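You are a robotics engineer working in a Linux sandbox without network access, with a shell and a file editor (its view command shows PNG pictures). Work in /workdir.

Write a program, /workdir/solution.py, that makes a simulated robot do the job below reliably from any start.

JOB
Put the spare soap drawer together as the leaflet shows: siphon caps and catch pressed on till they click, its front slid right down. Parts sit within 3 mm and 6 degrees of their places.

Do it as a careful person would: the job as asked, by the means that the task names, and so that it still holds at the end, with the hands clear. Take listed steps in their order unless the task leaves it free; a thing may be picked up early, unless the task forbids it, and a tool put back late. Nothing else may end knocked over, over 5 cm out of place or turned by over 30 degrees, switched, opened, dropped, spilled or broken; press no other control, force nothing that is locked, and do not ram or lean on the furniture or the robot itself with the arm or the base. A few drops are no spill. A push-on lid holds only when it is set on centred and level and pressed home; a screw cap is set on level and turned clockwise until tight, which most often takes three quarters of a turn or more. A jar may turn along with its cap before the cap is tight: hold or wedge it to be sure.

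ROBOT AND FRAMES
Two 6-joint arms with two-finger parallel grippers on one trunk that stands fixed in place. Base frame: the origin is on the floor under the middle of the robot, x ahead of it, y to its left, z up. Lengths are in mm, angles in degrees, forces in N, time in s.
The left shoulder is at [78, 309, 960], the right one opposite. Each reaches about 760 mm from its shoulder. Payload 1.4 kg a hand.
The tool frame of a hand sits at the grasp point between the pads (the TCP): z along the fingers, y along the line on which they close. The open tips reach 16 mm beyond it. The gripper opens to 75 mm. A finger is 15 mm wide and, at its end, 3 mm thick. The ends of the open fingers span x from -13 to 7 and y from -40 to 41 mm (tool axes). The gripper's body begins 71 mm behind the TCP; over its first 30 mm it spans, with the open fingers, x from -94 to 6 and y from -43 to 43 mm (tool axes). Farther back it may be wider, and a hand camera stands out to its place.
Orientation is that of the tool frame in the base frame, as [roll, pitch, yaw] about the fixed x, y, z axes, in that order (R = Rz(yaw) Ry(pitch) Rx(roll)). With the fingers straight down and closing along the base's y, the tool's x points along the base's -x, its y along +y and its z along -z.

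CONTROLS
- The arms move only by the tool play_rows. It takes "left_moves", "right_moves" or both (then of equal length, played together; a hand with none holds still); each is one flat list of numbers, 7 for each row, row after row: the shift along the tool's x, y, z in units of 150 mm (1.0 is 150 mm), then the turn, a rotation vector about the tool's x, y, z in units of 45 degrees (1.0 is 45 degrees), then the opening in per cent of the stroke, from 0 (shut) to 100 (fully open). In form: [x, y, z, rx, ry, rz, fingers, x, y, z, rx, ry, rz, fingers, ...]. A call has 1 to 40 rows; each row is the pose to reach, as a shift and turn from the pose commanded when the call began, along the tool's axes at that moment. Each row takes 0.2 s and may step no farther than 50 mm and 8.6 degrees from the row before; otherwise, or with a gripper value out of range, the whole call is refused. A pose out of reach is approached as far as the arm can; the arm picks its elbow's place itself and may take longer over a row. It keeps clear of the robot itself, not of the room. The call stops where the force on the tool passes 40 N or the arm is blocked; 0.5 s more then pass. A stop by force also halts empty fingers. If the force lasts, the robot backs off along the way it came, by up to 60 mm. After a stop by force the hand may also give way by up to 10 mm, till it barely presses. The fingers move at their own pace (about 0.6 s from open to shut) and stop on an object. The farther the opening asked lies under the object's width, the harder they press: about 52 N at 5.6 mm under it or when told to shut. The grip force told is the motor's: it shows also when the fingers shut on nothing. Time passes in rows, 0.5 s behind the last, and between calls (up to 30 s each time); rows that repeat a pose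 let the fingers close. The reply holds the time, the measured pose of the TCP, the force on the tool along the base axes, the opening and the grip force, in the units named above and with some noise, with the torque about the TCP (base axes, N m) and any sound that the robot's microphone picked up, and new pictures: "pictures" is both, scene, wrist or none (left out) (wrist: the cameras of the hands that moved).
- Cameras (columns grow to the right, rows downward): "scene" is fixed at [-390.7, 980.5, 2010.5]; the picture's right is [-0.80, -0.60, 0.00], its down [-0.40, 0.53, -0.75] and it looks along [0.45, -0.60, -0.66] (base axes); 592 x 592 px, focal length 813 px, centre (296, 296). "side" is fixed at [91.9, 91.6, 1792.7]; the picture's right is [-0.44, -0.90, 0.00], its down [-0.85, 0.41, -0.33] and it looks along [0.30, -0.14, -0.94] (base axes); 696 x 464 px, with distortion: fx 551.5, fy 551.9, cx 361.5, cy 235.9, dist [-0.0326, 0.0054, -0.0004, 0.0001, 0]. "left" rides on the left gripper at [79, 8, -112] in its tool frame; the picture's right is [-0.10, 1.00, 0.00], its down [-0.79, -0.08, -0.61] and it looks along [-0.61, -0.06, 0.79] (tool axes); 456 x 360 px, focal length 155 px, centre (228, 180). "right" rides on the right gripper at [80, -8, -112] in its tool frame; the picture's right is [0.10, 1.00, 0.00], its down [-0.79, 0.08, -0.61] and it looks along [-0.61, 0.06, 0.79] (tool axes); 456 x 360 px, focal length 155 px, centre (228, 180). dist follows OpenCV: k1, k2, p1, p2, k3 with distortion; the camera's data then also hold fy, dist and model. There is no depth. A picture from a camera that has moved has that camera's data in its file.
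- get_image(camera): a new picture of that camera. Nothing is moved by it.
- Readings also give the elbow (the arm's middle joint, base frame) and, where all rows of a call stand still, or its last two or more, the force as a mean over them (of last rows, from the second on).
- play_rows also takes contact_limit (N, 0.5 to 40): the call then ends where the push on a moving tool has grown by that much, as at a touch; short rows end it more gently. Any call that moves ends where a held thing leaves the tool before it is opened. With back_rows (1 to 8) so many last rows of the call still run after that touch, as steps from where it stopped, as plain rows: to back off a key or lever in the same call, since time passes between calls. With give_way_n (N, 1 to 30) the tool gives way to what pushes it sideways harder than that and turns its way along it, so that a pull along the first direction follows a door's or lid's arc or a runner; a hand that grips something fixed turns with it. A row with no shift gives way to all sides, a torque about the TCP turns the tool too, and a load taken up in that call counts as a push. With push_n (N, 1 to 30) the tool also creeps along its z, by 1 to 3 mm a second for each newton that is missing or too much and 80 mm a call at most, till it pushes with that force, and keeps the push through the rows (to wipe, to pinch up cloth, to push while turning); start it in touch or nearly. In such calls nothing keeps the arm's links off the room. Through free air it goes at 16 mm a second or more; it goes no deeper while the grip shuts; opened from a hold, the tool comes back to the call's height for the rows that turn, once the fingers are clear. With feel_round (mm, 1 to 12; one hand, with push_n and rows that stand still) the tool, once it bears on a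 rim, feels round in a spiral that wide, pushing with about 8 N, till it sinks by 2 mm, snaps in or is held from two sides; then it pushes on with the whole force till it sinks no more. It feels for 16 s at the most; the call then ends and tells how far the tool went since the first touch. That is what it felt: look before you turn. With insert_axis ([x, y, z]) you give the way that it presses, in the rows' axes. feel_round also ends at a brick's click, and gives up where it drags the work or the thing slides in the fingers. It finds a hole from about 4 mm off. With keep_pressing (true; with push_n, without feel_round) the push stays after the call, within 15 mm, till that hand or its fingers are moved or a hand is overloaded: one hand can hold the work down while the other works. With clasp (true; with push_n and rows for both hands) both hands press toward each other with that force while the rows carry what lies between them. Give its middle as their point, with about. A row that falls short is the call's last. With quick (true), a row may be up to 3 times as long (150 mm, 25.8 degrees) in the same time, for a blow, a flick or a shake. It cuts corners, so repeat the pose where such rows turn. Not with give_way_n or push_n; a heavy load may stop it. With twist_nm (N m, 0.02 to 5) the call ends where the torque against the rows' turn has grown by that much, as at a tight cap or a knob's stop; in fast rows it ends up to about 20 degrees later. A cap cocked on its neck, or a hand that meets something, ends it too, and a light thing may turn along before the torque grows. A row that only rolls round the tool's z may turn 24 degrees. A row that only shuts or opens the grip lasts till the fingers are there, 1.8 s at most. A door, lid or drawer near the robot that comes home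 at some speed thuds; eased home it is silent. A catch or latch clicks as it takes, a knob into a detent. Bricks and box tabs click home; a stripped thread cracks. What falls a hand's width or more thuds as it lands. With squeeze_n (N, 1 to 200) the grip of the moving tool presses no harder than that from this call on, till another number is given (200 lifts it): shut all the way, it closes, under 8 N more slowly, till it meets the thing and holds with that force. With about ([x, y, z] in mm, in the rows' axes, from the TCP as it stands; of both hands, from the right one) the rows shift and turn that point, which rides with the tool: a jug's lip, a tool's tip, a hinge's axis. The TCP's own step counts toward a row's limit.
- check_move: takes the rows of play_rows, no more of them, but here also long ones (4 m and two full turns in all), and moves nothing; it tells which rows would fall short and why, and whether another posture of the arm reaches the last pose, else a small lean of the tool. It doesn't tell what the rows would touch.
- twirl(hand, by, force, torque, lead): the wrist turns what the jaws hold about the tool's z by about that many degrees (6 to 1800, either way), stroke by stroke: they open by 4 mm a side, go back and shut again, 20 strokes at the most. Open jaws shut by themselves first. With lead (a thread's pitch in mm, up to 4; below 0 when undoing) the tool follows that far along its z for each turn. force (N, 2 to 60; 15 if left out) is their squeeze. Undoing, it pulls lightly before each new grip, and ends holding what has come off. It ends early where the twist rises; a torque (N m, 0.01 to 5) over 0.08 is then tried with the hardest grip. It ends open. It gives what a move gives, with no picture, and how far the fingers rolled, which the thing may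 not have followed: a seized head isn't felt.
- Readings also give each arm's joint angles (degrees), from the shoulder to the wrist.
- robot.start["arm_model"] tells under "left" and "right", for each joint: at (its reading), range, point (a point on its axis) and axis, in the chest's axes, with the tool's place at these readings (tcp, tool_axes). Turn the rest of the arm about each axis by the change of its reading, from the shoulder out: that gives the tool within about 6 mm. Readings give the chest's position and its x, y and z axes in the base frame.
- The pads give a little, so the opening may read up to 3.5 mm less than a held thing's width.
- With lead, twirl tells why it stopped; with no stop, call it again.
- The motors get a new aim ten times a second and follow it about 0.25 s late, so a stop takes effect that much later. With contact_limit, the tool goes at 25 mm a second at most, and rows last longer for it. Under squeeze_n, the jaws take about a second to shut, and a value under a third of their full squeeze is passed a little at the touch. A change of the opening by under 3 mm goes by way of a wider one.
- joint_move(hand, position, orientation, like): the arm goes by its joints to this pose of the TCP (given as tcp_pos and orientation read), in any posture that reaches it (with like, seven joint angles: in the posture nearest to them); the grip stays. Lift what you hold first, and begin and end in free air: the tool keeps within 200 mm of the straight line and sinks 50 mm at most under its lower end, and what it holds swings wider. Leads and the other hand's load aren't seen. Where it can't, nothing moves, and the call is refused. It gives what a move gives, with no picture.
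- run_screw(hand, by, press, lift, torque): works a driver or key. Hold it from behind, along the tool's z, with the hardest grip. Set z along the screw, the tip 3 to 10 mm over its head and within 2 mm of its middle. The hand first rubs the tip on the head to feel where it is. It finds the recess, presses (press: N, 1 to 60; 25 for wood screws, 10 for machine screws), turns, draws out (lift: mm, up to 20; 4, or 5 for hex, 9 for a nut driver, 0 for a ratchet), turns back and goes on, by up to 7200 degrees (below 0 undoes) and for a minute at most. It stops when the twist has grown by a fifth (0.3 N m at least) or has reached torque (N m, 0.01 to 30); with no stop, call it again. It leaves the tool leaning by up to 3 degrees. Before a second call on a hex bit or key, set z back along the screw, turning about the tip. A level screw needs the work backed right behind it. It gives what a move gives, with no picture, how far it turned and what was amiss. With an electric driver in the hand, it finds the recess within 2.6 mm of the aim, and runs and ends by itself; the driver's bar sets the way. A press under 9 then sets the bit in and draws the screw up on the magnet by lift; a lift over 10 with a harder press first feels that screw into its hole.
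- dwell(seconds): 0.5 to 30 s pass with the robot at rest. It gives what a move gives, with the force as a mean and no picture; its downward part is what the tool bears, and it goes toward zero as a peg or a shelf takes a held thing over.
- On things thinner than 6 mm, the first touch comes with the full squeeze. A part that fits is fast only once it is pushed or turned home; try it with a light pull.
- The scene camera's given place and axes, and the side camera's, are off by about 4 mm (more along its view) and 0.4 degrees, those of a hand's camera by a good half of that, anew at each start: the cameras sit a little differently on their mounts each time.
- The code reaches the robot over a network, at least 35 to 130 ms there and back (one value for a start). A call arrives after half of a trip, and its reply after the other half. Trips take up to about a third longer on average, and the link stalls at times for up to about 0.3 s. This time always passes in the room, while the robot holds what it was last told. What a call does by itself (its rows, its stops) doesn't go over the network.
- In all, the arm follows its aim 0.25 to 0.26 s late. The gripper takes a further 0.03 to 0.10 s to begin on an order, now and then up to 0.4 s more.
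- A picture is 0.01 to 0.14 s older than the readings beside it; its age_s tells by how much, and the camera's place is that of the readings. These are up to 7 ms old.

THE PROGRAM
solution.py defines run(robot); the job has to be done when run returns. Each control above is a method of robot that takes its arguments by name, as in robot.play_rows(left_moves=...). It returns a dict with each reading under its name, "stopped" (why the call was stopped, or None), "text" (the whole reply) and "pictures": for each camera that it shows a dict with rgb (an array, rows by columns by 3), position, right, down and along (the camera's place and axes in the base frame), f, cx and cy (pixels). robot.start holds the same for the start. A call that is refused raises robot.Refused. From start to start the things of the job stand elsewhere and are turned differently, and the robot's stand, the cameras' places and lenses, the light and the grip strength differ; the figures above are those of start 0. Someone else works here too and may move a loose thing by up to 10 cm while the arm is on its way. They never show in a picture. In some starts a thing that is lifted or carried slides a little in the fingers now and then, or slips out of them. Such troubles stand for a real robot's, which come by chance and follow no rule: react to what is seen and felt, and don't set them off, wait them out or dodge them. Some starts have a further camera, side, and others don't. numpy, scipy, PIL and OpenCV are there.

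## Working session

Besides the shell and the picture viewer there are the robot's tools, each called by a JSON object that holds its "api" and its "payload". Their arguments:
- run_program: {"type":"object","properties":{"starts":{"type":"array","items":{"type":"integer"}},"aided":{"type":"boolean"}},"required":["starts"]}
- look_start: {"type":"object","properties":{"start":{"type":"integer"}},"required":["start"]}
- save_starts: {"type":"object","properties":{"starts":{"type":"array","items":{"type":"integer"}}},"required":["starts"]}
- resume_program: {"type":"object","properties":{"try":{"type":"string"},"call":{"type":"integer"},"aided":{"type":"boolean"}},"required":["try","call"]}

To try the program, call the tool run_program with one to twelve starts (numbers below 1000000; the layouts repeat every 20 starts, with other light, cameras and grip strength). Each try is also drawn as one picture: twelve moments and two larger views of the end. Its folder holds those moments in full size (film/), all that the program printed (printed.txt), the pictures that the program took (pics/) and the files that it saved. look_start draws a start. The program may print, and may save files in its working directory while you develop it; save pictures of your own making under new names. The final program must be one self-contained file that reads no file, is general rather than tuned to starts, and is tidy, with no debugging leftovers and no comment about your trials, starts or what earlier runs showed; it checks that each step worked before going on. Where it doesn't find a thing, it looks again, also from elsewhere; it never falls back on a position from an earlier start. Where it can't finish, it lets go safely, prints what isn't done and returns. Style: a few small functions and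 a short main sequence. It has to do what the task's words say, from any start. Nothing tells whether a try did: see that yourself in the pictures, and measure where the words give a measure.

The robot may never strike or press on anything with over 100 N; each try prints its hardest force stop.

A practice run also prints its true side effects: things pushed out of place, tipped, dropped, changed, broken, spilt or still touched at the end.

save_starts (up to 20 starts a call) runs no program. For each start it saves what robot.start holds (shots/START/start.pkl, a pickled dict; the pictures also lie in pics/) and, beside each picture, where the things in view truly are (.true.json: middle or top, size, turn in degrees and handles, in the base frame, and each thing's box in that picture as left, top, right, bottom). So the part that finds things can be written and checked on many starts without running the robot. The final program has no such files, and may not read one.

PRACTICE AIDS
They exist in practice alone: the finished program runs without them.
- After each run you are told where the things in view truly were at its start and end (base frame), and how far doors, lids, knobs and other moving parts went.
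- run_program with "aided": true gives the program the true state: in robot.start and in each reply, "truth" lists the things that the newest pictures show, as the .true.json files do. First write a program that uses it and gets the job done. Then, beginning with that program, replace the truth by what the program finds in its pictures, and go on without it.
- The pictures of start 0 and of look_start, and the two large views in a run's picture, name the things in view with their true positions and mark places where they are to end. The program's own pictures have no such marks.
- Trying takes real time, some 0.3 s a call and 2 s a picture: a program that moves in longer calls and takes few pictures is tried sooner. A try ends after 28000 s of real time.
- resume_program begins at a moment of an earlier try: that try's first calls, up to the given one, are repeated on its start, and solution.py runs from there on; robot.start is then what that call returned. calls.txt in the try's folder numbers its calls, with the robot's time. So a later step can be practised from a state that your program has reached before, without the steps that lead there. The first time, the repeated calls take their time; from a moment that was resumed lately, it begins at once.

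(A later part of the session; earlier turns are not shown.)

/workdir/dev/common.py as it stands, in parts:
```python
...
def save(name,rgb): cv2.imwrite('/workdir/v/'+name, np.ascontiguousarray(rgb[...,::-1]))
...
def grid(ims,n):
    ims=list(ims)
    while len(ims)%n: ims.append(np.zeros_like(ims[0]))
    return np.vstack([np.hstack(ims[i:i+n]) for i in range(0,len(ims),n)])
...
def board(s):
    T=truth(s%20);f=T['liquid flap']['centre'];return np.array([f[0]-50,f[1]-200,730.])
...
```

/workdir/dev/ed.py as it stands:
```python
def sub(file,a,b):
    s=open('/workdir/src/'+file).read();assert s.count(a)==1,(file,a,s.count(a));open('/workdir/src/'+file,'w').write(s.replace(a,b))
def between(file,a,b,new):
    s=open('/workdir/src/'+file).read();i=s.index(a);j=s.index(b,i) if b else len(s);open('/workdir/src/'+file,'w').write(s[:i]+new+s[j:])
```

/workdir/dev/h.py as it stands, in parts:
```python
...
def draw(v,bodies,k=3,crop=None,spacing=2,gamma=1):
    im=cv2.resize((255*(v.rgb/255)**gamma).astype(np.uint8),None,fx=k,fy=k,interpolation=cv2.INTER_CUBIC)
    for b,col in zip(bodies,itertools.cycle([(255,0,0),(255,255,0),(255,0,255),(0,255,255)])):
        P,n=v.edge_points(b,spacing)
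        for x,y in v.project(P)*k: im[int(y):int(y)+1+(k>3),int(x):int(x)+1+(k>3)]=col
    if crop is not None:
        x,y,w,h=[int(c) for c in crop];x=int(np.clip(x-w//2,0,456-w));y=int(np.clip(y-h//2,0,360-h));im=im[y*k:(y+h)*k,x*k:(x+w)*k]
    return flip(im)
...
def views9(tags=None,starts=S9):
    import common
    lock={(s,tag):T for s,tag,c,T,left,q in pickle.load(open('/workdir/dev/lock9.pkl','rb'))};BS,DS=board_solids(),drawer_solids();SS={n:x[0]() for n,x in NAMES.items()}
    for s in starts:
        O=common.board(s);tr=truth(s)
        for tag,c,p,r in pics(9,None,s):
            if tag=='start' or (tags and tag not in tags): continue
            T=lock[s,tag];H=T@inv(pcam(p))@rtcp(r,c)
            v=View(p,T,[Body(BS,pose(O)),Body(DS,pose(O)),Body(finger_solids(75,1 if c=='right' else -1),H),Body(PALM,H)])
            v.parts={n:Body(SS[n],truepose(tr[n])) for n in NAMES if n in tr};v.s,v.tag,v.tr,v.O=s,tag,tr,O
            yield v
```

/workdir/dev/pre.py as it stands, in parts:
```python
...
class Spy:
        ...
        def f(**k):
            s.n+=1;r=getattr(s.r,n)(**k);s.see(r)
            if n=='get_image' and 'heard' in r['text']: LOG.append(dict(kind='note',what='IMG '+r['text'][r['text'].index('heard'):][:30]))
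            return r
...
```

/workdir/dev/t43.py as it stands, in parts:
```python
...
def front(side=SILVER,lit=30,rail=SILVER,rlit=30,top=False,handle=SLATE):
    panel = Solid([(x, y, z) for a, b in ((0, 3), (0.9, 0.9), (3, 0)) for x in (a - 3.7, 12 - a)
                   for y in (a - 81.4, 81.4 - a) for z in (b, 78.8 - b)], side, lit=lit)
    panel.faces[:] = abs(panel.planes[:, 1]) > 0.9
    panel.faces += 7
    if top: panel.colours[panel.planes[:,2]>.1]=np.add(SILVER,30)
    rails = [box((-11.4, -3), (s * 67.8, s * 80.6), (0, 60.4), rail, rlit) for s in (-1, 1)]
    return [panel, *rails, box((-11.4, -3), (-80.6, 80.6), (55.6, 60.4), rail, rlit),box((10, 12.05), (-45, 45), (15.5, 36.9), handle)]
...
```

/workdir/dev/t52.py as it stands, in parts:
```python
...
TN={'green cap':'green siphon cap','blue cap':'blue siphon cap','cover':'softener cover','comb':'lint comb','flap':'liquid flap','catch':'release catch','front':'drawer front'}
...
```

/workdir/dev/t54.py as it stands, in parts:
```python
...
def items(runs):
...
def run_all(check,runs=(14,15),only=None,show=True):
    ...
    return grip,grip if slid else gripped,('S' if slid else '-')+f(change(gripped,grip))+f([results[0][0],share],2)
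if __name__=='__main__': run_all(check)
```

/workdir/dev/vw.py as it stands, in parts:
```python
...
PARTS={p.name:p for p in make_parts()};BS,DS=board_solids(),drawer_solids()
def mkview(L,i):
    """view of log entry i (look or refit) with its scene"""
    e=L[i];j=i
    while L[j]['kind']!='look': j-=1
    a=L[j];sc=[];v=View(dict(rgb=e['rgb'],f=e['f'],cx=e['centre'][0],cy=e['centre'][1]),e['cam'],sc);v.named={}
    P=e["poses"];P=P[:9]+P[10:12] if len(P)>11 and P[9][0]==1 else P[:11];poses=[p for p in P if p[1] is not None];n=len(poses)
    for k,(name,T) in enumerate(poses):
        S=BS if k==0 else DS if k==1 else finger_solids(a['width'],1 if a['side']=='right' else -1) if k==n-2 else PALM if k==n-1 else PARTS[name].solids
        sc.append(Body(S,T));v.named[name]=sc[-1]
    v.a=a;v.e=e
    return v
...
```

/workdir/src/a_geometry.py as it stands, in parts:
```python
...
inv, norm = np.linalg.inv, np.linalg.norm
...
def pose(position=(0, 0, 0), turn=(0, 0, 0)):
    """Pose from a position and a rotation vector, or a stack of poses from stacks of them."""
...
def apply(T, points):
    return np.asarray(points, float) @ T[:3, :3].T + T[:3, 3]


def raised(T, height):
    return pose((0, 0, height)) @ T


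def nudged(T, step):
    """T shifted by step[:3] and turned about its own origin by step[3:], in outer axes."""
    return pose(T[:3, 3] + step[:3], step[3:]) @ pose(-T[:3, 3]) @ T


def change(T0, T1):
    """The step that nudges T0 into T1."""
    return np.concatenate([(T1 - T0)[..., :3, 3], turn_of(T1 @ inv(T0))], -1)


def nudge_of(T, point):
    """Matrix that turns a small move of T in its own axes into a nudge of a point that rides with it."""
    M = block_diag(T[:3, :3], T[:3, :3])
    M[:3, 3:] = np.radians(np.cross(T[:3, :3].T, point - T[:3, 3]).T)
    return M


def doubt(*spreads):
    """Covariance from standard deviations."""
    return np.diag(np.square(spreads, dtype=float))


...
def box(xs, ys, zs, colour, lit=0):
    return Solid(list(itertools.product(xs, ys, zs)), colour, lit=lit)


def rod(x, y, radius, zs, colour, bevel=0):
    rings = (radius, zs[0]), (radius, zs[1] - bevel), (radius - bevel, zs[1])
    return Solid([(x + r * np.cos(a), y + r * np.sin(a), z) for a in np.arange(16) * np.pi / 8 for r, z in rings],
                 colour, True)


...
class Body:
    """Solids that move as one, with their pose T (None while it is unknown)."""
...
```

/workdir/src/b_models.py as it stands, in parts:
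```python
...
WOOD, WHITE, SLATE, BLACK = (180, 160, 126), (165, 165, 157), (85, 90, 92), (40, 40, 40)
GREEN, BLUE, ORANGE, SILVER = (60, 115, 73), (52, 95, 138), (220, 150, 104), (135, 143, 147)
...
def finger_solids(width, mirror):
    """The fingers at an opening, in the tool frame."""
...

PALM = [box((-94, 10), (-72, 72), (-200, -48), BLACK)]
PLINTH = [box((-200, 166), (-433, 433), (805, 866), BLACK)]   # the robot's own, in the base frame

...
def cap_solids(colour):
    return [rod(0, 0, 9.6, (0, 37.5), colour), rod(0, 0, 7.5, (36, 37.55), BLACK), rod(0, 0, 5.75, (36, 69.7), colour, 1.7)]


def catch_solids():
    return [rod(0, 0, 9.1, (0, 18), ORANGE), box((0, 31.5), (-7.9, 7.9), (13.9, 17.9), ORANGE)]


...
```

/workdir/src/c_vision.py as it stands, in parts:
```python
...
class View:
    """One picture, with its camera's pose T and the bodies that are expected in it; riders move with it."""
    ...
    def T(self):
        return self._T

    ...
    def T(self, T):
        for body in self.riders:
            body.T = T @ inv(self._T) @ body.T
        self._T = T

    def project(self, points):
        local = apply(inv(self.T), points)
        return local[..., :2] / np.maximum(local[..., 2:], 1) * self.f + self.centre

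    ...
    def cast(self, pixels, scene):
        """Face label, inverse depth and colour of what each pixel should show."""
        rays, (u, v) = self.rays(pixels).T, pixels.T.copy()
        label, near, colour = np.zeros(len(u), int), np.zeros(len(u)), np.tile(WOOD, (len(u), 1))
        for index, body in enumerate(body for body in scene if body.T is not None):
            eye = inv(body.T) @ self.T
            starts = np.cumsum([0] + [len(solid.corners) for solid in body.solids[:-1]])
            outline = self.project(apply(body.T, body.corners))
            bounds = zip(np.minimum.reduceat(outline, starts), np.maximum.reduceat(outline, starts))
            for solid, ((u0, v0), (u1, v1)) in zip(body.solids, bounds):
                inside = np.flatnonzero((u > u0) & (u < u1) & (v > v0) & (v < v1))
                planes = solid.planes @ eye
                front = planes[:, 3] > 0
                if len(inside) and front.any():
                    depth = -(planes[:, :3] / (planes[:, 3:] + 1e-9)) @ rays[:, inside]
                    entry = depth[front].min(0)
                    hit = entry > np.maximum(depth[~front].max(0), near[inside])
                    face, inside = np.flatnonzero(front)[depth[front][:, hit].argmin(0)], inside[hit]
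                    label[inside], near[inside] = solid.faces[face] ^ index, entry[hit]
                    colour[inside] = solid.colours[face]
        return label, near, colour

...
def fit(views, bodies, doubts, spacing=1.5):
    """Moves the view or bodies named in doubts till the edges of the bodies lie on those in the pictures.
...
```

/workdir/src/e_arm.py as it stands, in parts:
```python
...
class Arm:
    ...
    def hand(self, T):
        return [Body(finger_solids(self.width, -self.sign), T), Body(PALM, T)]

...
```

```bash
cd /workdir/dev; python - <<'E'
from ed import *
sub('b_models.py','rod(0, 0, 9.6, (0, 37.5), colour), rod(0, 0, 7.5, (36, 37.55), BLACK), rod(0, 0, 5.75, (36, 69.7), colour, 1.7)]','rod(0, 0, 9.65, (0.5, 37), colour), rod(0, 0, 7.9, (36, 37.05), BLACK), rod(0, 0, 5.9, (36, 69.2), colour, 2)]')
sub('b_models.py','rod(0, 0, 9.1, (0, 18), ORANGE), box((0, 31.5), (-7.9, 7.9), (13.9, 17.9), ORANGE)','rod(0, 0, 9.15, (0, 18), ORANGE, 0.9), box((0, 31.5), (-7.9, 7.9), (13.3, 16.7), ORANGE)')
E
cat > t58.py <<'E'
from t54 import *
def check2(v,part,T,gripped,sx=2,sz=.7,hc=.1,sl=1.5,lam=.01):
    results=[];y=T[:3,1];level=pose(T[:3,3],(0,0,np.degrees(np.arctan2(y[1],y[0]))-90))
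    for slide,spreads in ((0,(sx,.3,sz,.3,.5,.3)),(6,(1.2,.3,sl,.5,6,.5))):
        part.T=start=raised(T@gripped,-slide);lever=nudge_of(level,part.T[:3,3])
        C=lever@doubt(*spreads)@lever.T+doubt(0,0,0,0,0,4*part.clicks)
        share=fit([v],[part],{part:C},1).shares[0];d=change(start,part.T);m=d@inv(C)@d
        results.append((share-hc*(slide>0)-lam*m,inv(T)@part.T,share,m))
    grip=max(results,key=lambda r:r[0])[1];slid=grip is results[1][1]
    return grip,grip if slid else gripped,('S' if slid else '-')+f(change(gripped,grip))+f([r[2] for r in results],2)+f([r[3] for r in results],0)
if __name__=='__main__': run_all(check2)
E
python t58.py
```

```text
cap 63 mean [1.5 0.6 -0.3 -0.0 0.0] sd [1.0 0.5 0.7 0.4 0.0] max [3.8 1.4 2.0 1.0 0.0]
cover 41 mean [0.5 -0.5 0.3 -0.1 0.1] sd [1.0 0.6 0.7 0.6 0.3] max [2.3 1.8 2.7 1.5 1.2]
comb 30 mean [0.5 0.9 -0.0 -0.1 -0.1] sd [0.6 0.9 0.4 0.6 0.2] max [2.0 3.1 0.8 1.7 0.6]
flap 28 mean [0.8 0.1 -0.3 0.0 -0.0] sd [1.0 0.7 0.4 0.3 0.2] max [4.4 1.5 1.0 0.6 0.5]
catch 46 mean [1.5 -0.2 -0.2 -0.1 0.1] sd [1.1 2.2 0.8 0.6 1.1] max [3.4 13.2 2.4 2.7 3.0]
front 28 mean [-0.7 0.5 0.3 -0.3 0.0] sd [1.5 0.8 0.4 0.6 0.4] max [5.5 2.5 1.1 1.0 1.2]
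170 136 blue cap [3.8 0.3 -0.1 0.3 0.0] -[-0.4 0.1 -0.4 -0.1 0.3 -0.6][0.66 0.52][1 7]
170 148 blue cap [3.6 0.6 -0.8 -0.2 -0.0] -[-0.7 0.1 -0.3 -0.2 0.2 -1.0][0.68 0.50][1 10]
40 223 cover [-0.5 -0.0 0.8 -0.9 -0.1] S[2.9 0.0 2.4 -0.0 0.7 0.3][0.66 0.73][9 3]
40 274 cover [-0.2 -0.2 0.2 -0.8 -0.5] S[3.9 0.1 4.1 0.1 -2.0 0.2][0.57 0.74][27 1]
40 687 front [5.5 -1.4 -0.1 0.0 -1.2] S[-2.6 0.6 3.6 -0.3 -1.0 0.9][0.40 0.58][0 8]
43 58 green cap [3.3 1.2 0.6 -0.3 0.0] -[-1.3 0.0 -0.0 -0.4 0.1 -1.4][0.78 0.57][1 1]
43 380 comb [2.0 3.0 0.6 -1.7 -0.1] -[0.3 -0.1 -0.0 -0.0 -0.1 0.0][0.78 0.84][0 1]
43 391 comb [1.9 3.1 0.5 -1.7 -0.2] -[0.5 -0.1 -0.0 -0.0 -0.1 0.0][0.77 0.80][0 1]
43 403 comb [1.5 2.9 0.3 -1.5 -0.3] -[0.5 -0.1 -0.0 -0.0 -0.0 0.0][0.77 0.81][0 1]
1001 263 cover [1.5 0.5 0.8 -0.1 0.1] S[-1.8 0.2 5.5 -0.1 -5.5 -0.0][0.53 0.78][5 2]
1001 532 catch [2.3 1.6 -1.5 -0.7 -0.5] -[-1.1 0.0 -0.1 0.8 -0.0 3.9][0.78 0.72][2 10]
1001 649 catch [3.4 0.6 -0.9 0.2 -0.7] -[-1.3 0.1 0.0 0.7 0.0 4.9][0.83 0.86][2 16]
1001 671 catch [3.0 0.6 -1.3 -0.0 -0.3] -[-1.3 0.1 0.0 0.7 -0.0 4.9][0.85 0.85][2 13]
1001 692 catch [2.9 1.2 -0.3 -0.1 -0.6] -[-1.3 0.1 -0.0 0.7 -0.0 5.0][0.79 0.54][2 6]
1001 780 catch [3.2 0.2 -0.7 -0.0 -1.4] -[-1.4 0.0 0.0 0.8 -0.0 5.8][0.85 0.63][3 7]
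1005 226 cover [0.8 -1.8 -2.7 -0.3 0.5] -[0.5 0.2 0.1 -0.1 -0.0 -0.0][0.87 0.85][0 13]
1006 59 green cap [2.8 1.0 -0.2 -0.2 -0.0] S[-4.1 0.1 7.3 0.8 -5.7 1.5][0.45 0.79][2 2]
1006 540 catch [0.6 -3.1 0.5 -0.7 -0.1] -[-1.1 0.0 0.4 0.6 -0.0 1.2][0.39 0.46][1 3]
1006 554 catch [1.6 -13.2 -0.4 -0.7 3.0] S[7.0 -0.1 5.0 -1.1 6.2 -1.9][0.38 0.54][0 2]
1006 618 front [-2.8 2.5 0.3 -0.8 -0.1] -[0.5 -0.5 0.2 0.1 0.2 0.0][0.62 0.61][2 3]
1007 58 green cap [2.5 1.1 2.0 -0.1 0.0] -[-0.8 -0.5 -0.1 0.4 0.0 0.4][0.35 0.28][2 4]
1011 473 catch [0.1 0.5 -1.6 2.7 -2.7] -[-1.3 -0.0 0.2 0.4 -0.1 1.0][0.60 0.57][1 10]
1012 283 cover [2.2 -1.3 0.3 -0.2 -0.2] S[1.1 -0.0 3.9 0.2 -0.5 0.1][0.78 0.81][19 2]
1012 598 flap [4.4 -0.8 -0.7 0.2 -0.3] -[-0.9 0.3 0.2 -0.0 -0.0 0.1][0.83 0.69][1 1]
1012 611 flap [3.6 -1.0 -1.0 0.3 0.1] -[-0.4 0.3 -0.1 -0.0 0.1 0.1][0.83 0.75][1 1]
1013 145 blue cap [2.8 1.2 -0.2 -0.1 0.0] -[-0.6 -0.0 -0.5 0.1 0.3 0.2][0.79 0.45][1 1]
1013 303 cover [0.3 0.2 0.2 0.5 -0.1] S[-1.7 -0.1 6.5 -0.2 -6.0 -0.1][0.64 0.89][10 2]
1013 352 cover [1.2 -0.4 0.1 1.0 -0.3] S[3.6 -0.3 6.1 -0.2 -6.1 -0.2][0.31 0.85][13 5]
1013 637 catch [-2.0 1.9 2.4 0.3 0.0] -[-0.0 0.2 0.4 -0.1 0.1 -1.5][0.75 0.79][1 9]
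```

```bash
cd /workdir/dev; cat > t55.py <<'E'
from t54 import *
ims=[];want=[(40,687),(1007,58),(1004,64),(1015,504),(1006,618),(43,380)]
for s,i,L,first,t,O in items((14,15)):
    if (s,i) not in want: continue
    v=mkview(L,i+1);b=v.named[L[i+1]['part']];T=nudged(L[i]['grip'],-L[i]['slip']);b.T=L[i]['T']@T
    c=v.project(apply(b.T,b.corners).mean(0));k,n=(2,180) if 'front' in L[i+1]['part'] else (4,90)
    for bodies in ([b,v.scene[-2]],[]):
        im=draw(v,bodies,k,(c[0],c[1],n,n),1.5,gamma=.8).copy();cv2.putText(im,f'{s}',(3,14),0,.5,(255,255,0));ims.append(im)
save('a.png',grid(ims,4))
E
python t55.py
```

```text
(no output)
```

View /workdir/v/a.png

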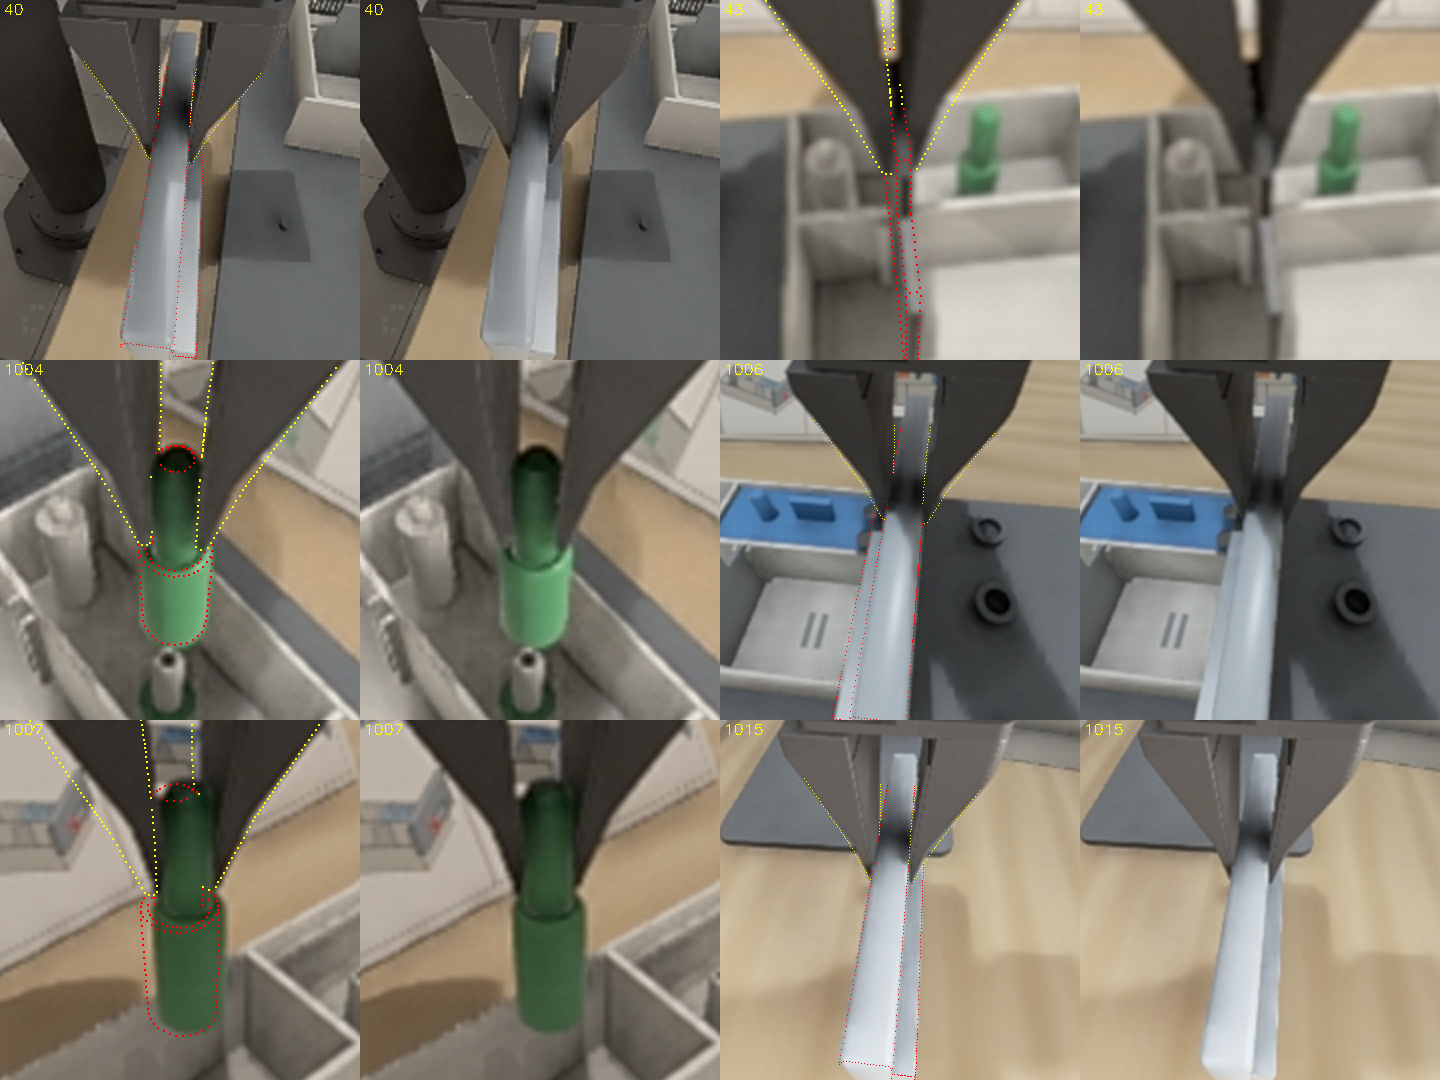

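```bash
cd /workdir/dev; cat > t59.py <<'E'
from t54 import *
def fview(e,M):
    hand=[Body(finger_solids(e['width'],1 if e['side']=='right' else -1),np.eye(4)),Body(PALM,np.eye(4))]
    sc=hand+([Body(PARTS[e['held']].solids,e['grip'])] if e['held'] else [])
    return View(dict(rgb=e['rgb'],f=e['f'],cx=e['centre'][0],cy=e['centre'][1]),M,sc),hand
from vw import PARTS
def tip(M):
    p=apply(inv(M),(0,0,8));return np.r_[p[:2]/p[2]*155,norm(p)]
if __name__=='__main__':
  for run in (14,15):
    for d in sorted(glob.glob(f'/workdir/runs/{run:03d}_*')):
        s=int(d.split('start')[-1]);L=log(run,s)
        for side in ('left','right'):
            E=[e for e in L if e['kind']=='look' and e['side']==side];M=E[0]['mount'];R=[]
            for e in E[::max(1,len(E)//14)]:
                v,hand=fview(e,M);sh=fit([v],hand[:1],{v:doubt(1.5,1.5,1.5,.25,.25,.25)},3).shares[0];R.append([*(tip(v.T)-tip(M)),sh,e['width']])
            R=np.array(R);op=R[:,4]>70
            print(s,side,f(M[:3,3]),'open',f(np.median(R[op,:4],0)),f(R[op,:3].std(0)),'shut',f(np.median(R[~op,:4],0)) if (~op).any() else '',f(R[~op,:3].std(0)) if (~op).any() else '')
E
python t59.py
```

```text
170 left [76.3 8.6 -109.3] open [-0.1 0.3 -0.6 0.9] [0.0 0.1 0.1] shut [-0.1 1.3 0.0 0.6] [0.1 0.3 0.2]
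170 right [77.8 -8.3 -109.3] open [0.1 0.2 -0.7 0.9] [0.0 0.1 0.1] shut [-0.0 1.1 -0.2 0.6] [0.2 0.2 0.3]
40 left [78.1 8.8 -109.0] open [-0.0 0.1 -0.3 0.9] [0.0 0.1 0.1] shut [0.1 1.3 -0.1 0.6] [0.1 0.3 0.3]
40 right [80.5 -6.8 -113.4] open [-0.0 -0.3 0.9 0.9] [0.0 0.0 0.0] shut [-0.1 0.8 -0.1 0.6] [0.1 0.2 0.2]
43 left [78.0 7.6 -111.6] open [0.0 0.0 0.2 0.9] [0.0 0.1 0.3] shut [0.1 0.8 -0.1 0.5] [0.1 0.4 0.2]
43 right [78.9 -8.9 -110.1] open [0.4 0.6 -1.8 0.9] [0.0 0.1 0.1] shut [0.3 1.2 -0.5 0.6] [0.2 0.2 0.3]
56 left [79.5 7.5 -111.4] open [0.0 -0.1 0.2 0.9] [0.0 0.1 0.2] shut [0.1 0.7 -0.1 0.6] [0.2 0.3 0.2]
56 right [82.2 -8.6 -111.8] open [-0.0 -0.1 0.4 0.9] [0.0 0.1 0.1] shut [-0.1 0.7 -0.3 0.6] [0.2 0.2 0.3]
1001 left [77.9 7.7 -110.3] open [0.0 0.0 -0.1 0.9] [0.0 0.1 0.2] shut [0.2 1.1 -0.2 0.6] [0.1 0.2 0.3]
1001 right [80.6 -7.3 -113.0] open [0.0 -0.1 0.3 0.9] [0.0 0.0 0.2] shut [-0.1 1.0 0.0 0.6] [0.1 0.2 0.2]
1002 left [80.4 6.3 -112.2] open [-0.0 -0.2 0.4 0.9] [0.0 0.1 0.1] shut  
1002 right [80.1 -8.8 -111.2] open [0.0 -0.0 0.0 0.9] [0.0 0.1 0.1] shut [-0.1 0.9 -0.1 0.5] [0.1 0.2 0.2]
1004 left [78.7 6.4 -111.4] open [-0.1 -0.1 0.1 0.9] [0.0 0.0 0.1] shut  
1004 right [80.4 -8.0 -111.7] open [-0.0 0.0 0.3 0.9] [0.0 0.1 0.2] shut [-0.1 0.9 -0.1 0.6] [0.1 0.2 0.1]
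1005 left [78.8 8.6 -108.4] open [0.1 0.2 -0.3 0.9] [0.0 0.1 0.1] shut [0.2 1.2 -0.1 0.6] [0.2 0.2 0.2]
1005 right [79.1 -7.7 -111.5] open [0.1 -0.0 -0.1 0.9] [0.0 0.0 0.1] shut [-0.0 1.0 -0.0 0.7] [0.1 0.1 0.2]
1006 left [79.5 5.6 -111.6] open [-0.0 -0.0 0.2 0.9] [0.0 0.1 0.1] shut [0.2 1.0 -0.3 0.6] [0.2 0.3 0.2]
1006 right [77.3 -8.5 -109.7] open [0.0 0.2 -0.5 0.9] [0.0 0.1 0.1] shut [-0.1 1.1 -0.2 0.7] [0.2 0.2 0.3]
1007 left [81.6 10.3 -108.7] open [-2.1 1.6 1.9 0.7] [0.1 0.1 0.5] shut [-1.5 1.5 0.1 0.6] [0.1 0.3 0.3]
1007 right [79.4 -6.3 -111.7] open [0.0 -0.1 0.0 0.9] [0.0 0.1 0.1] shut [-0.1 1.2 -0.0 0.7] [0.0 0.1 0.1]
1009 left [78.0 9.2 -109.7] open [0.1 0.1 -0.6 0.9] [0.0 0.0 0.1] shut [0.3 1.1 -0.0 0.6] [0.1 0.2 0.1]
1009 right [80.0 -7.2 -111.0] open [-0.0 -0.2 0.4 0.9] [0.0 0.1 0.4] shut [-0.1 1.0 -0.1 0.6] [0.1 0.3 0.2]
1011 left [79.2 7.3 -111.8] open [0.1 -0.0 0.1 0.9] [0.0 0.1 0.1] shut [0.2 1.0 -0.1 0.6] [0.1 0.4 0.3]
1011 right [81.6 -8.4 -113.0] open [-0.1 -0.7 2.6 0.9] [0.0 0.0 0.1] shut [-0.3 0.5 0.2 0.6] [0.1 0.2 0.3]
1012 left [77.4 5.5 -110.7] open [-0.0 -0.1 0.1 0.9] [0.0 0.1 0.3] shut [0.0 1.2 -0.3 0.6] [0.1 0.3 0.3]
1012 right [80.6 -7.7 -111.8] open [-0.0 -0.1 0.4 0.9] [0.0 0.1 0.3] shut [-0.1 1.0 -0.1 0.6] [0.1 0.3 0.2]
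1013 left [80.7 8.2 -110.2] open [0.0 0.1 -0.0 0.9] [0.0 0.1 0.2] shut [0.1 1.1 -0.1 0.6] [0.1 0.2 0.3]
1013 right [79.7 -7.4 -109.9] open [0.0 0.0 -0.1 0.9] [0.0 0.1 0.1] shut [-0.0 0.9 -0.4 0.7] [0.2 0.4 0.3]
1014 left [76.7 7.5 -109.3] open [-0.1 0.1 -0.6 0.9] [0.0 0.1 0.2] shut [-0.1 1.0 -0.2 0.6] [0.2 0.2 0.3]
1014 right [80.6 -7.4 -111.7] open [-0.2 -0.4 1.2 0.9] [0.1 0.1 0.2] shut [-0.2 0.6 -0.2 0.6] [0.2 0.2 0.2]
1015 left [80.4 5.6 -109.8] open [0.0 0.1 -0.2 0.9] [0.0 0.0 0.0] shut [0.1 1.1 0.1 0.6] [0.1 0.2 0.2]
1015 right [82.6 -7.7 -112.0] open [0.1 -0.0 0.2 0.9] [0.0 0.0 0.1] shut [-0.0 0.8 -0.5 0.7] [0.1 0.3 0.4]
```

```bash
cd /workdir/dev; cat > t55.py <<'E'
from t54 import *
ims=[];want=[(40,687),(1015,504),(1006,618)]
for s,i,L,first,t,O in items((14,15)):
    if (s,i) not in want: continue
    v=mkview(L,i+1);b=v.named[L[i+1]['part']];T=nudged(L[i]['grip'],-L[i]['slip']);b.T=L[i]['T']@T
    c=v.project(apply(b.T,b.corners).mean(0))
    for bodies in ([b,v.scene[-2]],[]):
        im=draw(v,bodies,4,(c[0],c[1]-15,60,250),1.5,gamma=1).copy();cv2.putText(im,f'{s}',(3,14),0,.5,(255,255,0));ims.append(im)
save('a.png',grid(ims,6))
E
python t55.py
```

```text
(no output)
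```

View /workdir/v/a.png

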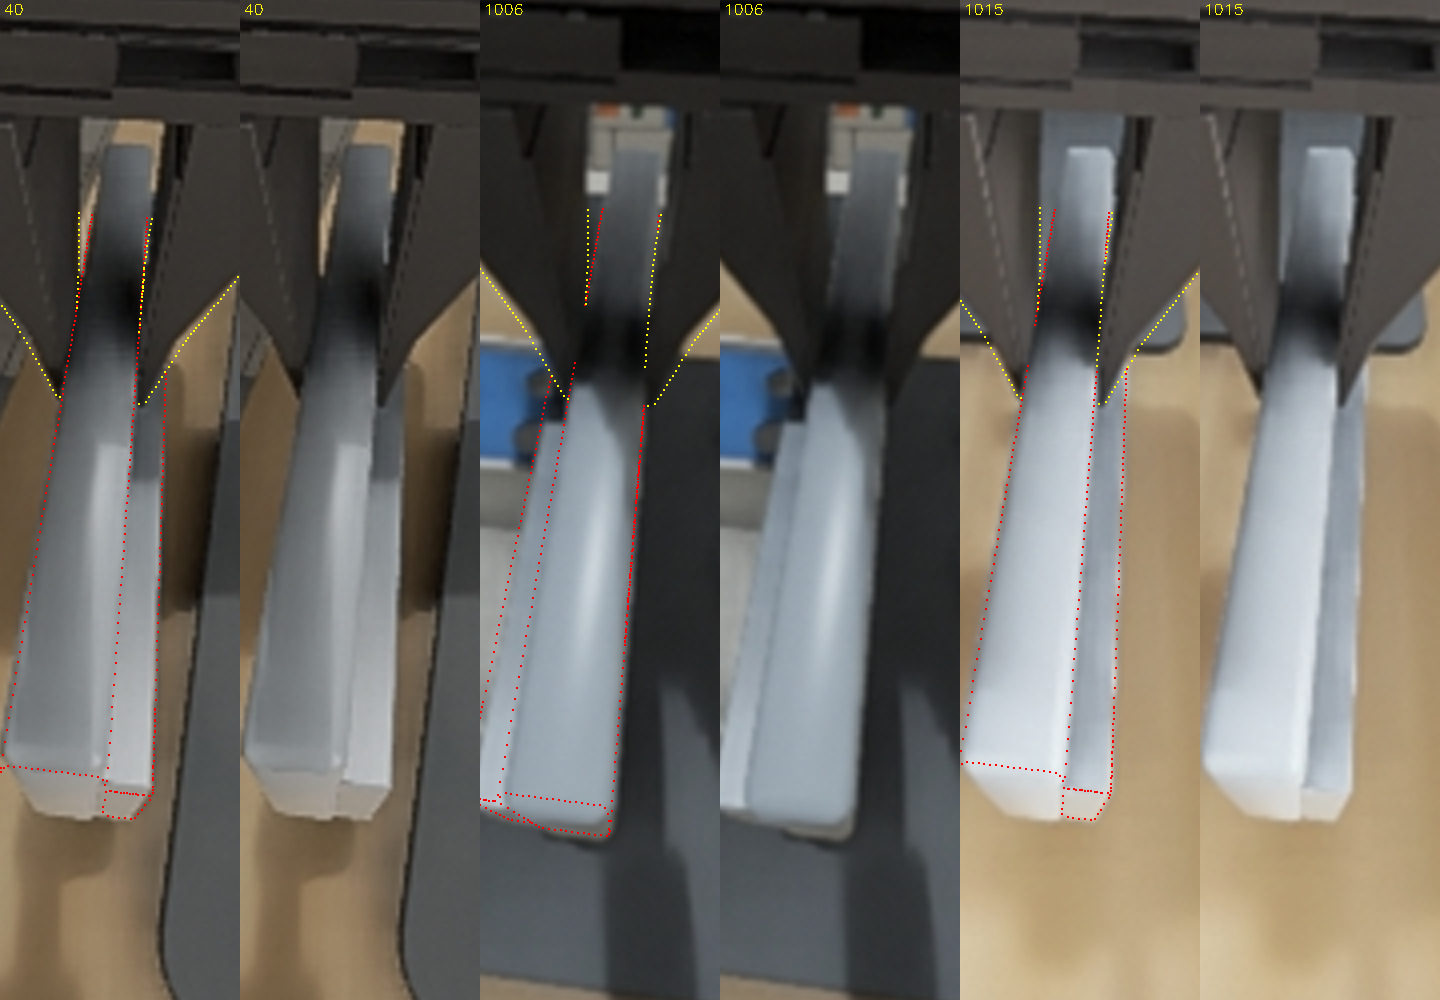

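```bash
cd /workdir/dev; python - <<'E'
from t54 import *
L=log(15,1015);i=504
v=mkview(L,i+1);b=v.named['front'];b.T=L[i]['T']@nudged(L[i]['grip'],-L[i]['slip'])
s=b.solids[0];eye=inv(b.T)@v.T[:,3];print(eye,len(s.planes),len(s.edges))
a,c,l,r=s.edges.T;front=s.planes@eye>0
sil=front[l]!=front[r]
for k in np.flatnonzero(sil):
    P=apply(b.T,(s.corners[a[k]]+s.corners[c[k]])[None]/2);sp=b.T[:3,:3]@(s.corners[c[k]]-s.corners[a[k]])
    px=v.project(P);n=(v.project(P+1e-3*sp)-px)[:,::-1]*[1,-1];n/=norm(n)
    lab,near,_=v.cast(np.r_[px-.05*n,px+.05*n],v.scene)
    print(s.corners[a[k]],s.corners[c[k]],lab%1000,1/(near+1e-9),apply(inv(v.T),P)[0,2].round(1))
E
```

```text
[ -3.59  92.06 186.64   1.  ] 22 44
[12.  81.4  3. ] [12.  81.4 75.8] [0 0] [1.18e+02 1.00e+09] 118.1
[-3.7 81.4 75.8] [-3.7 81.4  3. ] [ 0 88] [117.23 126.01] 117.2
[-3.7 81.4 75.8] [ -3.7 -81.4  75.8] [8 8] [138.55 138.56] 143.8
[ 11.1 -80.5  77.9] [ 12.  -81.4  75.8] [119 119] [86.92 86.94] 197.4
[ 11.1 -80.5  77.9] [ -2.8 -80.5  77.9] [119 119] [86.49 86.43] 195.8
[ 12.  -81.4  75.8] [12.  81.4 75.8] [8 8] [143.53 144.41] 144.7
[ -2.8 -80.5  77.9] [ -3.7 -81.4  75.8] [119 119] [86.57 86.54] 196.5
[12.  81.4  3. ] [-3.7 81.4  3. ] [0 0] [1.00e+09 1.44e+02] 144.9
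```

```bash
cd /workdir/dev; python - <<'E'
from ed import *
sub('c_vision.py','for index, body in enumerate(body for body in scene if body.T is not None):','for index, body in enumerate((body for body in scene if body.T is not None), 1):')
sub('c_vision.py','solid.faces[face] ^ index,','solid.faces[face] ^ (64 * index),')
sub('b_models.py','''PALM = [box((-94, 10), (-72, 72), (-200, -48), BLACK)]
PLINTH''','''def palm_solids(width):
    """The gripper's body and the fingers' carriages, generously."""
    carriages = [box((-94, 10), (s * (width / 2 + 2), s * 72), (-71, -48), BLACK) for s in (-1, 1)]
    return [box((-94, 10), (-72, 72), (-200, -66), BLACK)] + carriages


PLINTH''')
sub('e_arm.py','Body(PALM, T)]','Body(palm_solids(self.width), T)]')
E
sed -i 's/else PALM if k==n-1/else palm_solids(a["width"]) if k==n-1/' vw.py; sed -i 's/Body(PALM,H)/Body(palm_solids(75),H)/' h.py
python t55.py; sed -i 's/def check2(v,part,T,gripped,sx=2/def check2(v,part,T,gripped,sy=.5,sx=2/; s/(sx,.3,sz/(sx,sy,sz/; s/(1.2,.3,sl/(1.2,sy,sl/' t58.py; python t58.py
```

```text
cap 63 mean [1.5 0.6 -0.3 -0.0 0.0] sd [1.0 0.5 0.6 0.4 0.0] max [3.9 1.4 2.1 1.0 0.0]
cover 41 mean [0.6 -0.5 0.3 -0.1 0.1] sd [0.9 0.6 0.7 0.6 0.3] max [2.2 1.8 2.7 1.5 1.0]
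comb 30 mean [0.6 0.9 -0.0 -0.1 -0.2] sd [0.7 0.9 0.4 0.6 0.2] max [2.1 3.2 0.8 1.7 0.6]
flap 28 mean [0.8 0.1 -0.3 0.0 -0.0] sd [1.0 0.7 0.4 0.3 0.2] max [4.5 1.5 1.0 0.6 0.5]
catch 46 mean [1.5 0.0 -0.2 -0.1 0.1] sd [1.2 1.2 0.8 0.6 1.0] max [3.5 4.4 2.5 2.7 2.7]
front 28 mean [-0.8 0.4 0.3 -0.1 0.0] sd [0.8 0.6 0.4 0.6 0.3] max [2.6 2.0 1.1 1.2 0.7]
170 136 blue cap [3.9 0.3 -0.1 0.2 0.0] -[-0.4 0.1 -0.4 -0.1 0.3 -0.5][0.66 0.43][1 1]
170 148 blue cap [3.7 0.6 -0.7 -0.3 0.0] -[-0.7 0.1 -0.3 -0.1 0.2 -0.7][0.68 0.39][1 1]
40 223 cover [-0.5 -0.0 0.8 -0.9 -0.1] S[2.9 0.0 2.4 -0.0 0.7 0.3][0.66 0.73][8 3]
40 274 cover [-0.2 -0.2 0.2 -0.8 -0.5] S[3.9 0.1 4.1 0.1 -2.0 0.1][0.61 0.75][21 1]
43 58 green cap [3.4 1.2 0.6 -0.3 0.0] -[-1.3 0.0 -0.0 -0.4 0.1 -1.4][0.76 0.68][1 10]
43 380 comb [2.1 3.2 0.6 -1.7 -0.2] -[0.1 -0.1 0.0 -0.0 -0.1 0.0][0.79 0.86][0 1]
43 391 comb [2.0 3.2 0.5 -1.7 -0.2] -[0.3 -0.1 0.0 -0.0 -0.1 0.0][0.79 0.80][0 1]
43 403 comb [1.6 2.9 0.3 -1.5 -0.3] -[0.4 -0.1 0.0 -0.1 -0.0 0.0][0.77 0.80][0 1]
1001 263 cover [1.5 0.5 0.8 -0.1 0.2] S[-1.8 0.2 5.5 0.1 -5.5 -0.0][0.51 0.80][5 2]
1001 532 catch [2.2 1.6 -1.4 -0.7 -0.4] -[-1.1 0.1 -0.1 0.8 0.0 3.8][0.78 0.75][1 10]
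1001 649 catch [3.5 0.6 -0.9 0.2 -0.4] -[-1.3 0.2 0.1 0.6 0.0 4.7][0.82 0.65][2 9]
1001 671 catch [3.0 0.6 -1.3 -0.0 0.0] -[-1.3 0.2 -0.0 0.6 0.0 4.6][0.84 0.87][2 13]
1001 692 catch [2.9 1.2 -0.3 -0.0 -0.4] -[-1.3 0.2 -0.0 0.7 0.0 4.8][0.79 0.59][2 6]
1001 780 catch [3.2 0.2 -0.7 -0.0 -1.3] -[-1.4 0.0 0.0 0.8 -0.0 5.8][0.87 0.66][3 7]
1005 226 cover [0.8 -1.8 -2.7 -0.3 0.5] -[0.5 0.2 0.0 -0.1 -0.0 -0.0][0.87 0.84][0 12]
1006 59 green cap [2.8 1.0 -0.1 -0.2 -0.0] S[-4.1 0.1 7.3 0.7 -5.6 1.4][0.45 0.79][2 2]
1006 540 catch [0.6 -3.1 0.5 -0.7 -0.2] -[-1.2 0.1 0.4 0.7 -0.0 1.3][0.39 0.48][1 3]
1006 554 catch [-1.5 -4.4 -0.4 -1.0 -0.0] -[0.8 -0.1 -0.2 0.4 0.0 0.7][0.38 0.50][0 3]
1006 618 front [-2.6 2.0 0.3 -0.6 0.0] -[0.7 -0.4 0.6 -0.1 -0.1 -0.1][0.56 0.60][2 5]
1007 58 green cap [2.6 1.1 1.2 -0.2 0.0] -[-0.9 -1.3 -0.1 0.2 0.0 -0.2][0.46 0.32][5 7]
1011 473 catch [0.2 0.5 -1.6 2.7 -2.7] -[-1.3 -0.0 0.3 0.3 -0.1 1.0][0.61 0.57][1 10]
1012 283 cover [2.2 -1.3 0.3 -0.2 -0.2] S[1.1 -0.0 3.9 0.1 -0.5 0.1][0.79 0.81][19 2]
1012 598 flap [4.5 -0.8 -0.6 0.2 -0.3] -[-1.0 0.3 0.2 -0.0 -0.0 0.1][0.82 0.70][1 1]
1012 611 flap [3.7 -1.0 -1.0 0.3 0.1] -[-0.4 0.3 -0.0 -0.0 0.1 0.0][0.83 0.78][0 1]
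1013 58 green cap [2.8 1.0 -0.6 0.4 -0.0] -[-1.4 -0.0 0.0 0.1 0.0 0.4][0.67 0.37][1 3]
1013 145 blue cap [2.8 1.2 -0.2 -0.1 0.0] -[-0.6 -0.0 -0.4 0.1 0.3 0.2][0.77 0.47][1 1]
1013 303 cover [0.3 0.2 0.2 0.5 -0.1] S[-1.7 -0.1 6.5 -0.2 -6.0 -0.1][0.61 0.89][6 2]
1013 352 cover [1.2 -0.4 0.0 1.0 -0.3] S[3.6 -0.3 6.1 -0.2 -6.0 -0.2][0.31 0.85][13 4]
1013 637 catch [-2.0 1.9 2.5 0.3 0.0] -[-0.1 0.3 0.5 -0.1 0.1 -1.5][0.75 0.82][1 9]
```

View /workdir/v/a.png

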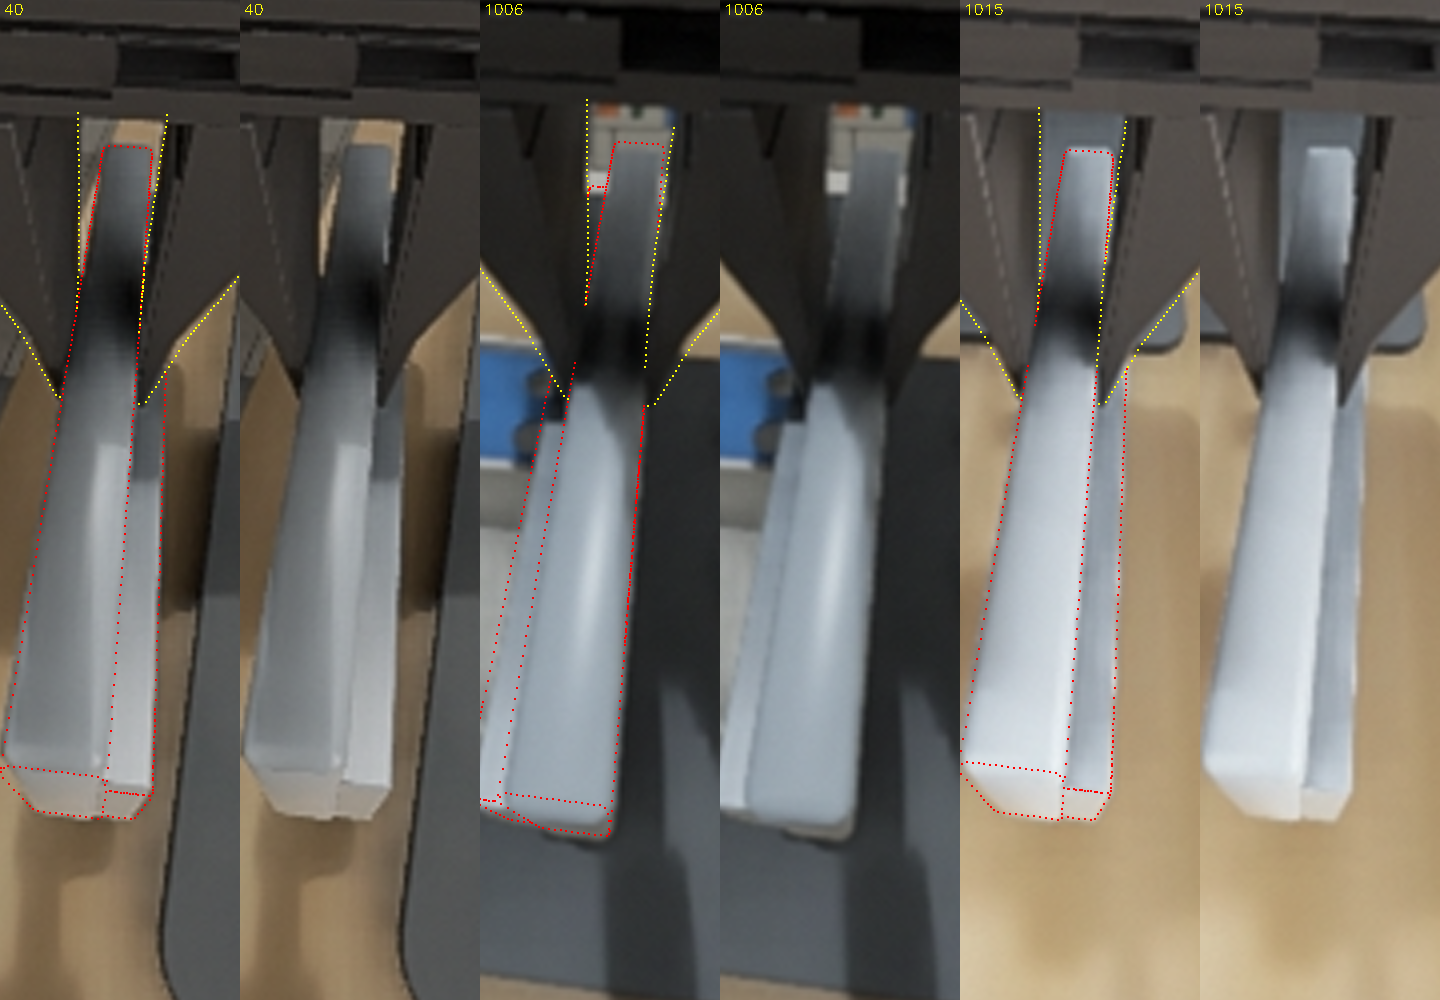

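```bash
cd /workdir/dev; python - <<'E'
from t54 import *
R={}
for run in (14,15):
  for d in sorted(glob.glob(f'/workdir/runs/{run:03d}_*')):
    s=int(d.split('start')[-1]);L=log(run,s);O=board(s)
    for i,e in enumerate(L):
        if e['kind']=='plan': name=e['name']
        if e['kind']=='refit': last=e
        if e['kind']=='shut':
            t=[t for t in last['truth'] if t['name']==TN[name]]
            nxt=[x for x in L[i:i+30] if x['kind']=='look' and x['held']]
            R.setdefault(name[-3:],[]).append([*(L[i-1]['T'][:3,3]-L[i-2]['T'][:3,3]),*e['off'][[0,2,4]],t[0]['foot_top_z'][0]-730 if t else 0,last['pT'][2,3]-last['poses'][0][1][2,3],nxt[0]['miss'][2] if nxt else 0])
for k,x in R.items(): print(k,f(np.mean(x,0)),f(np.std(x,0)))
E
```

```text
cap [-0.0 -0.0 -0.1 -0.1 0.1 -0.1 0.0 0.3 -1.9] [0.4 0.2 0.4 0.5 0.5 0.1 0.0 0.5 1.7]
ver [0.3 0.2 0.1 0.1 -0.3 -0.0 -8.2 -5.2 -0.8] [0.7 0.4 0.4 0.4 0.9 0.1 3.5 6.8 2.6]
omb [-0.1 0.2 0.1 -0.1 0.2 -0.1 0.0 0.1 -0.5] [0.6 1.0 0.5 0.7 0.6 0.1 0.0 0.3 0.7]
lap [-0.1 0.1 -0.2 -0.0 0.1 -0.1 0.3 0.0 -1.9] [0.4 0.5 0.3 0.4 0.7 0.1 1.0 0.2 1.7]
tch [-0.1 -0.1 -0.0 -0.2 -0.3 -0.0 -1.2 -1.5 0.9] [0.6 0.5 0.3 0.5 0.6 0.1 3.3 3.5 1.9]
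ont [0.1 -0.1 0.1 -0.1 -0.1 0.0 -2.5 -1.4 -0.3] [0.3 0.3 0.2 0.5 0.5 0.2 4.3 4.6 0.9]
```

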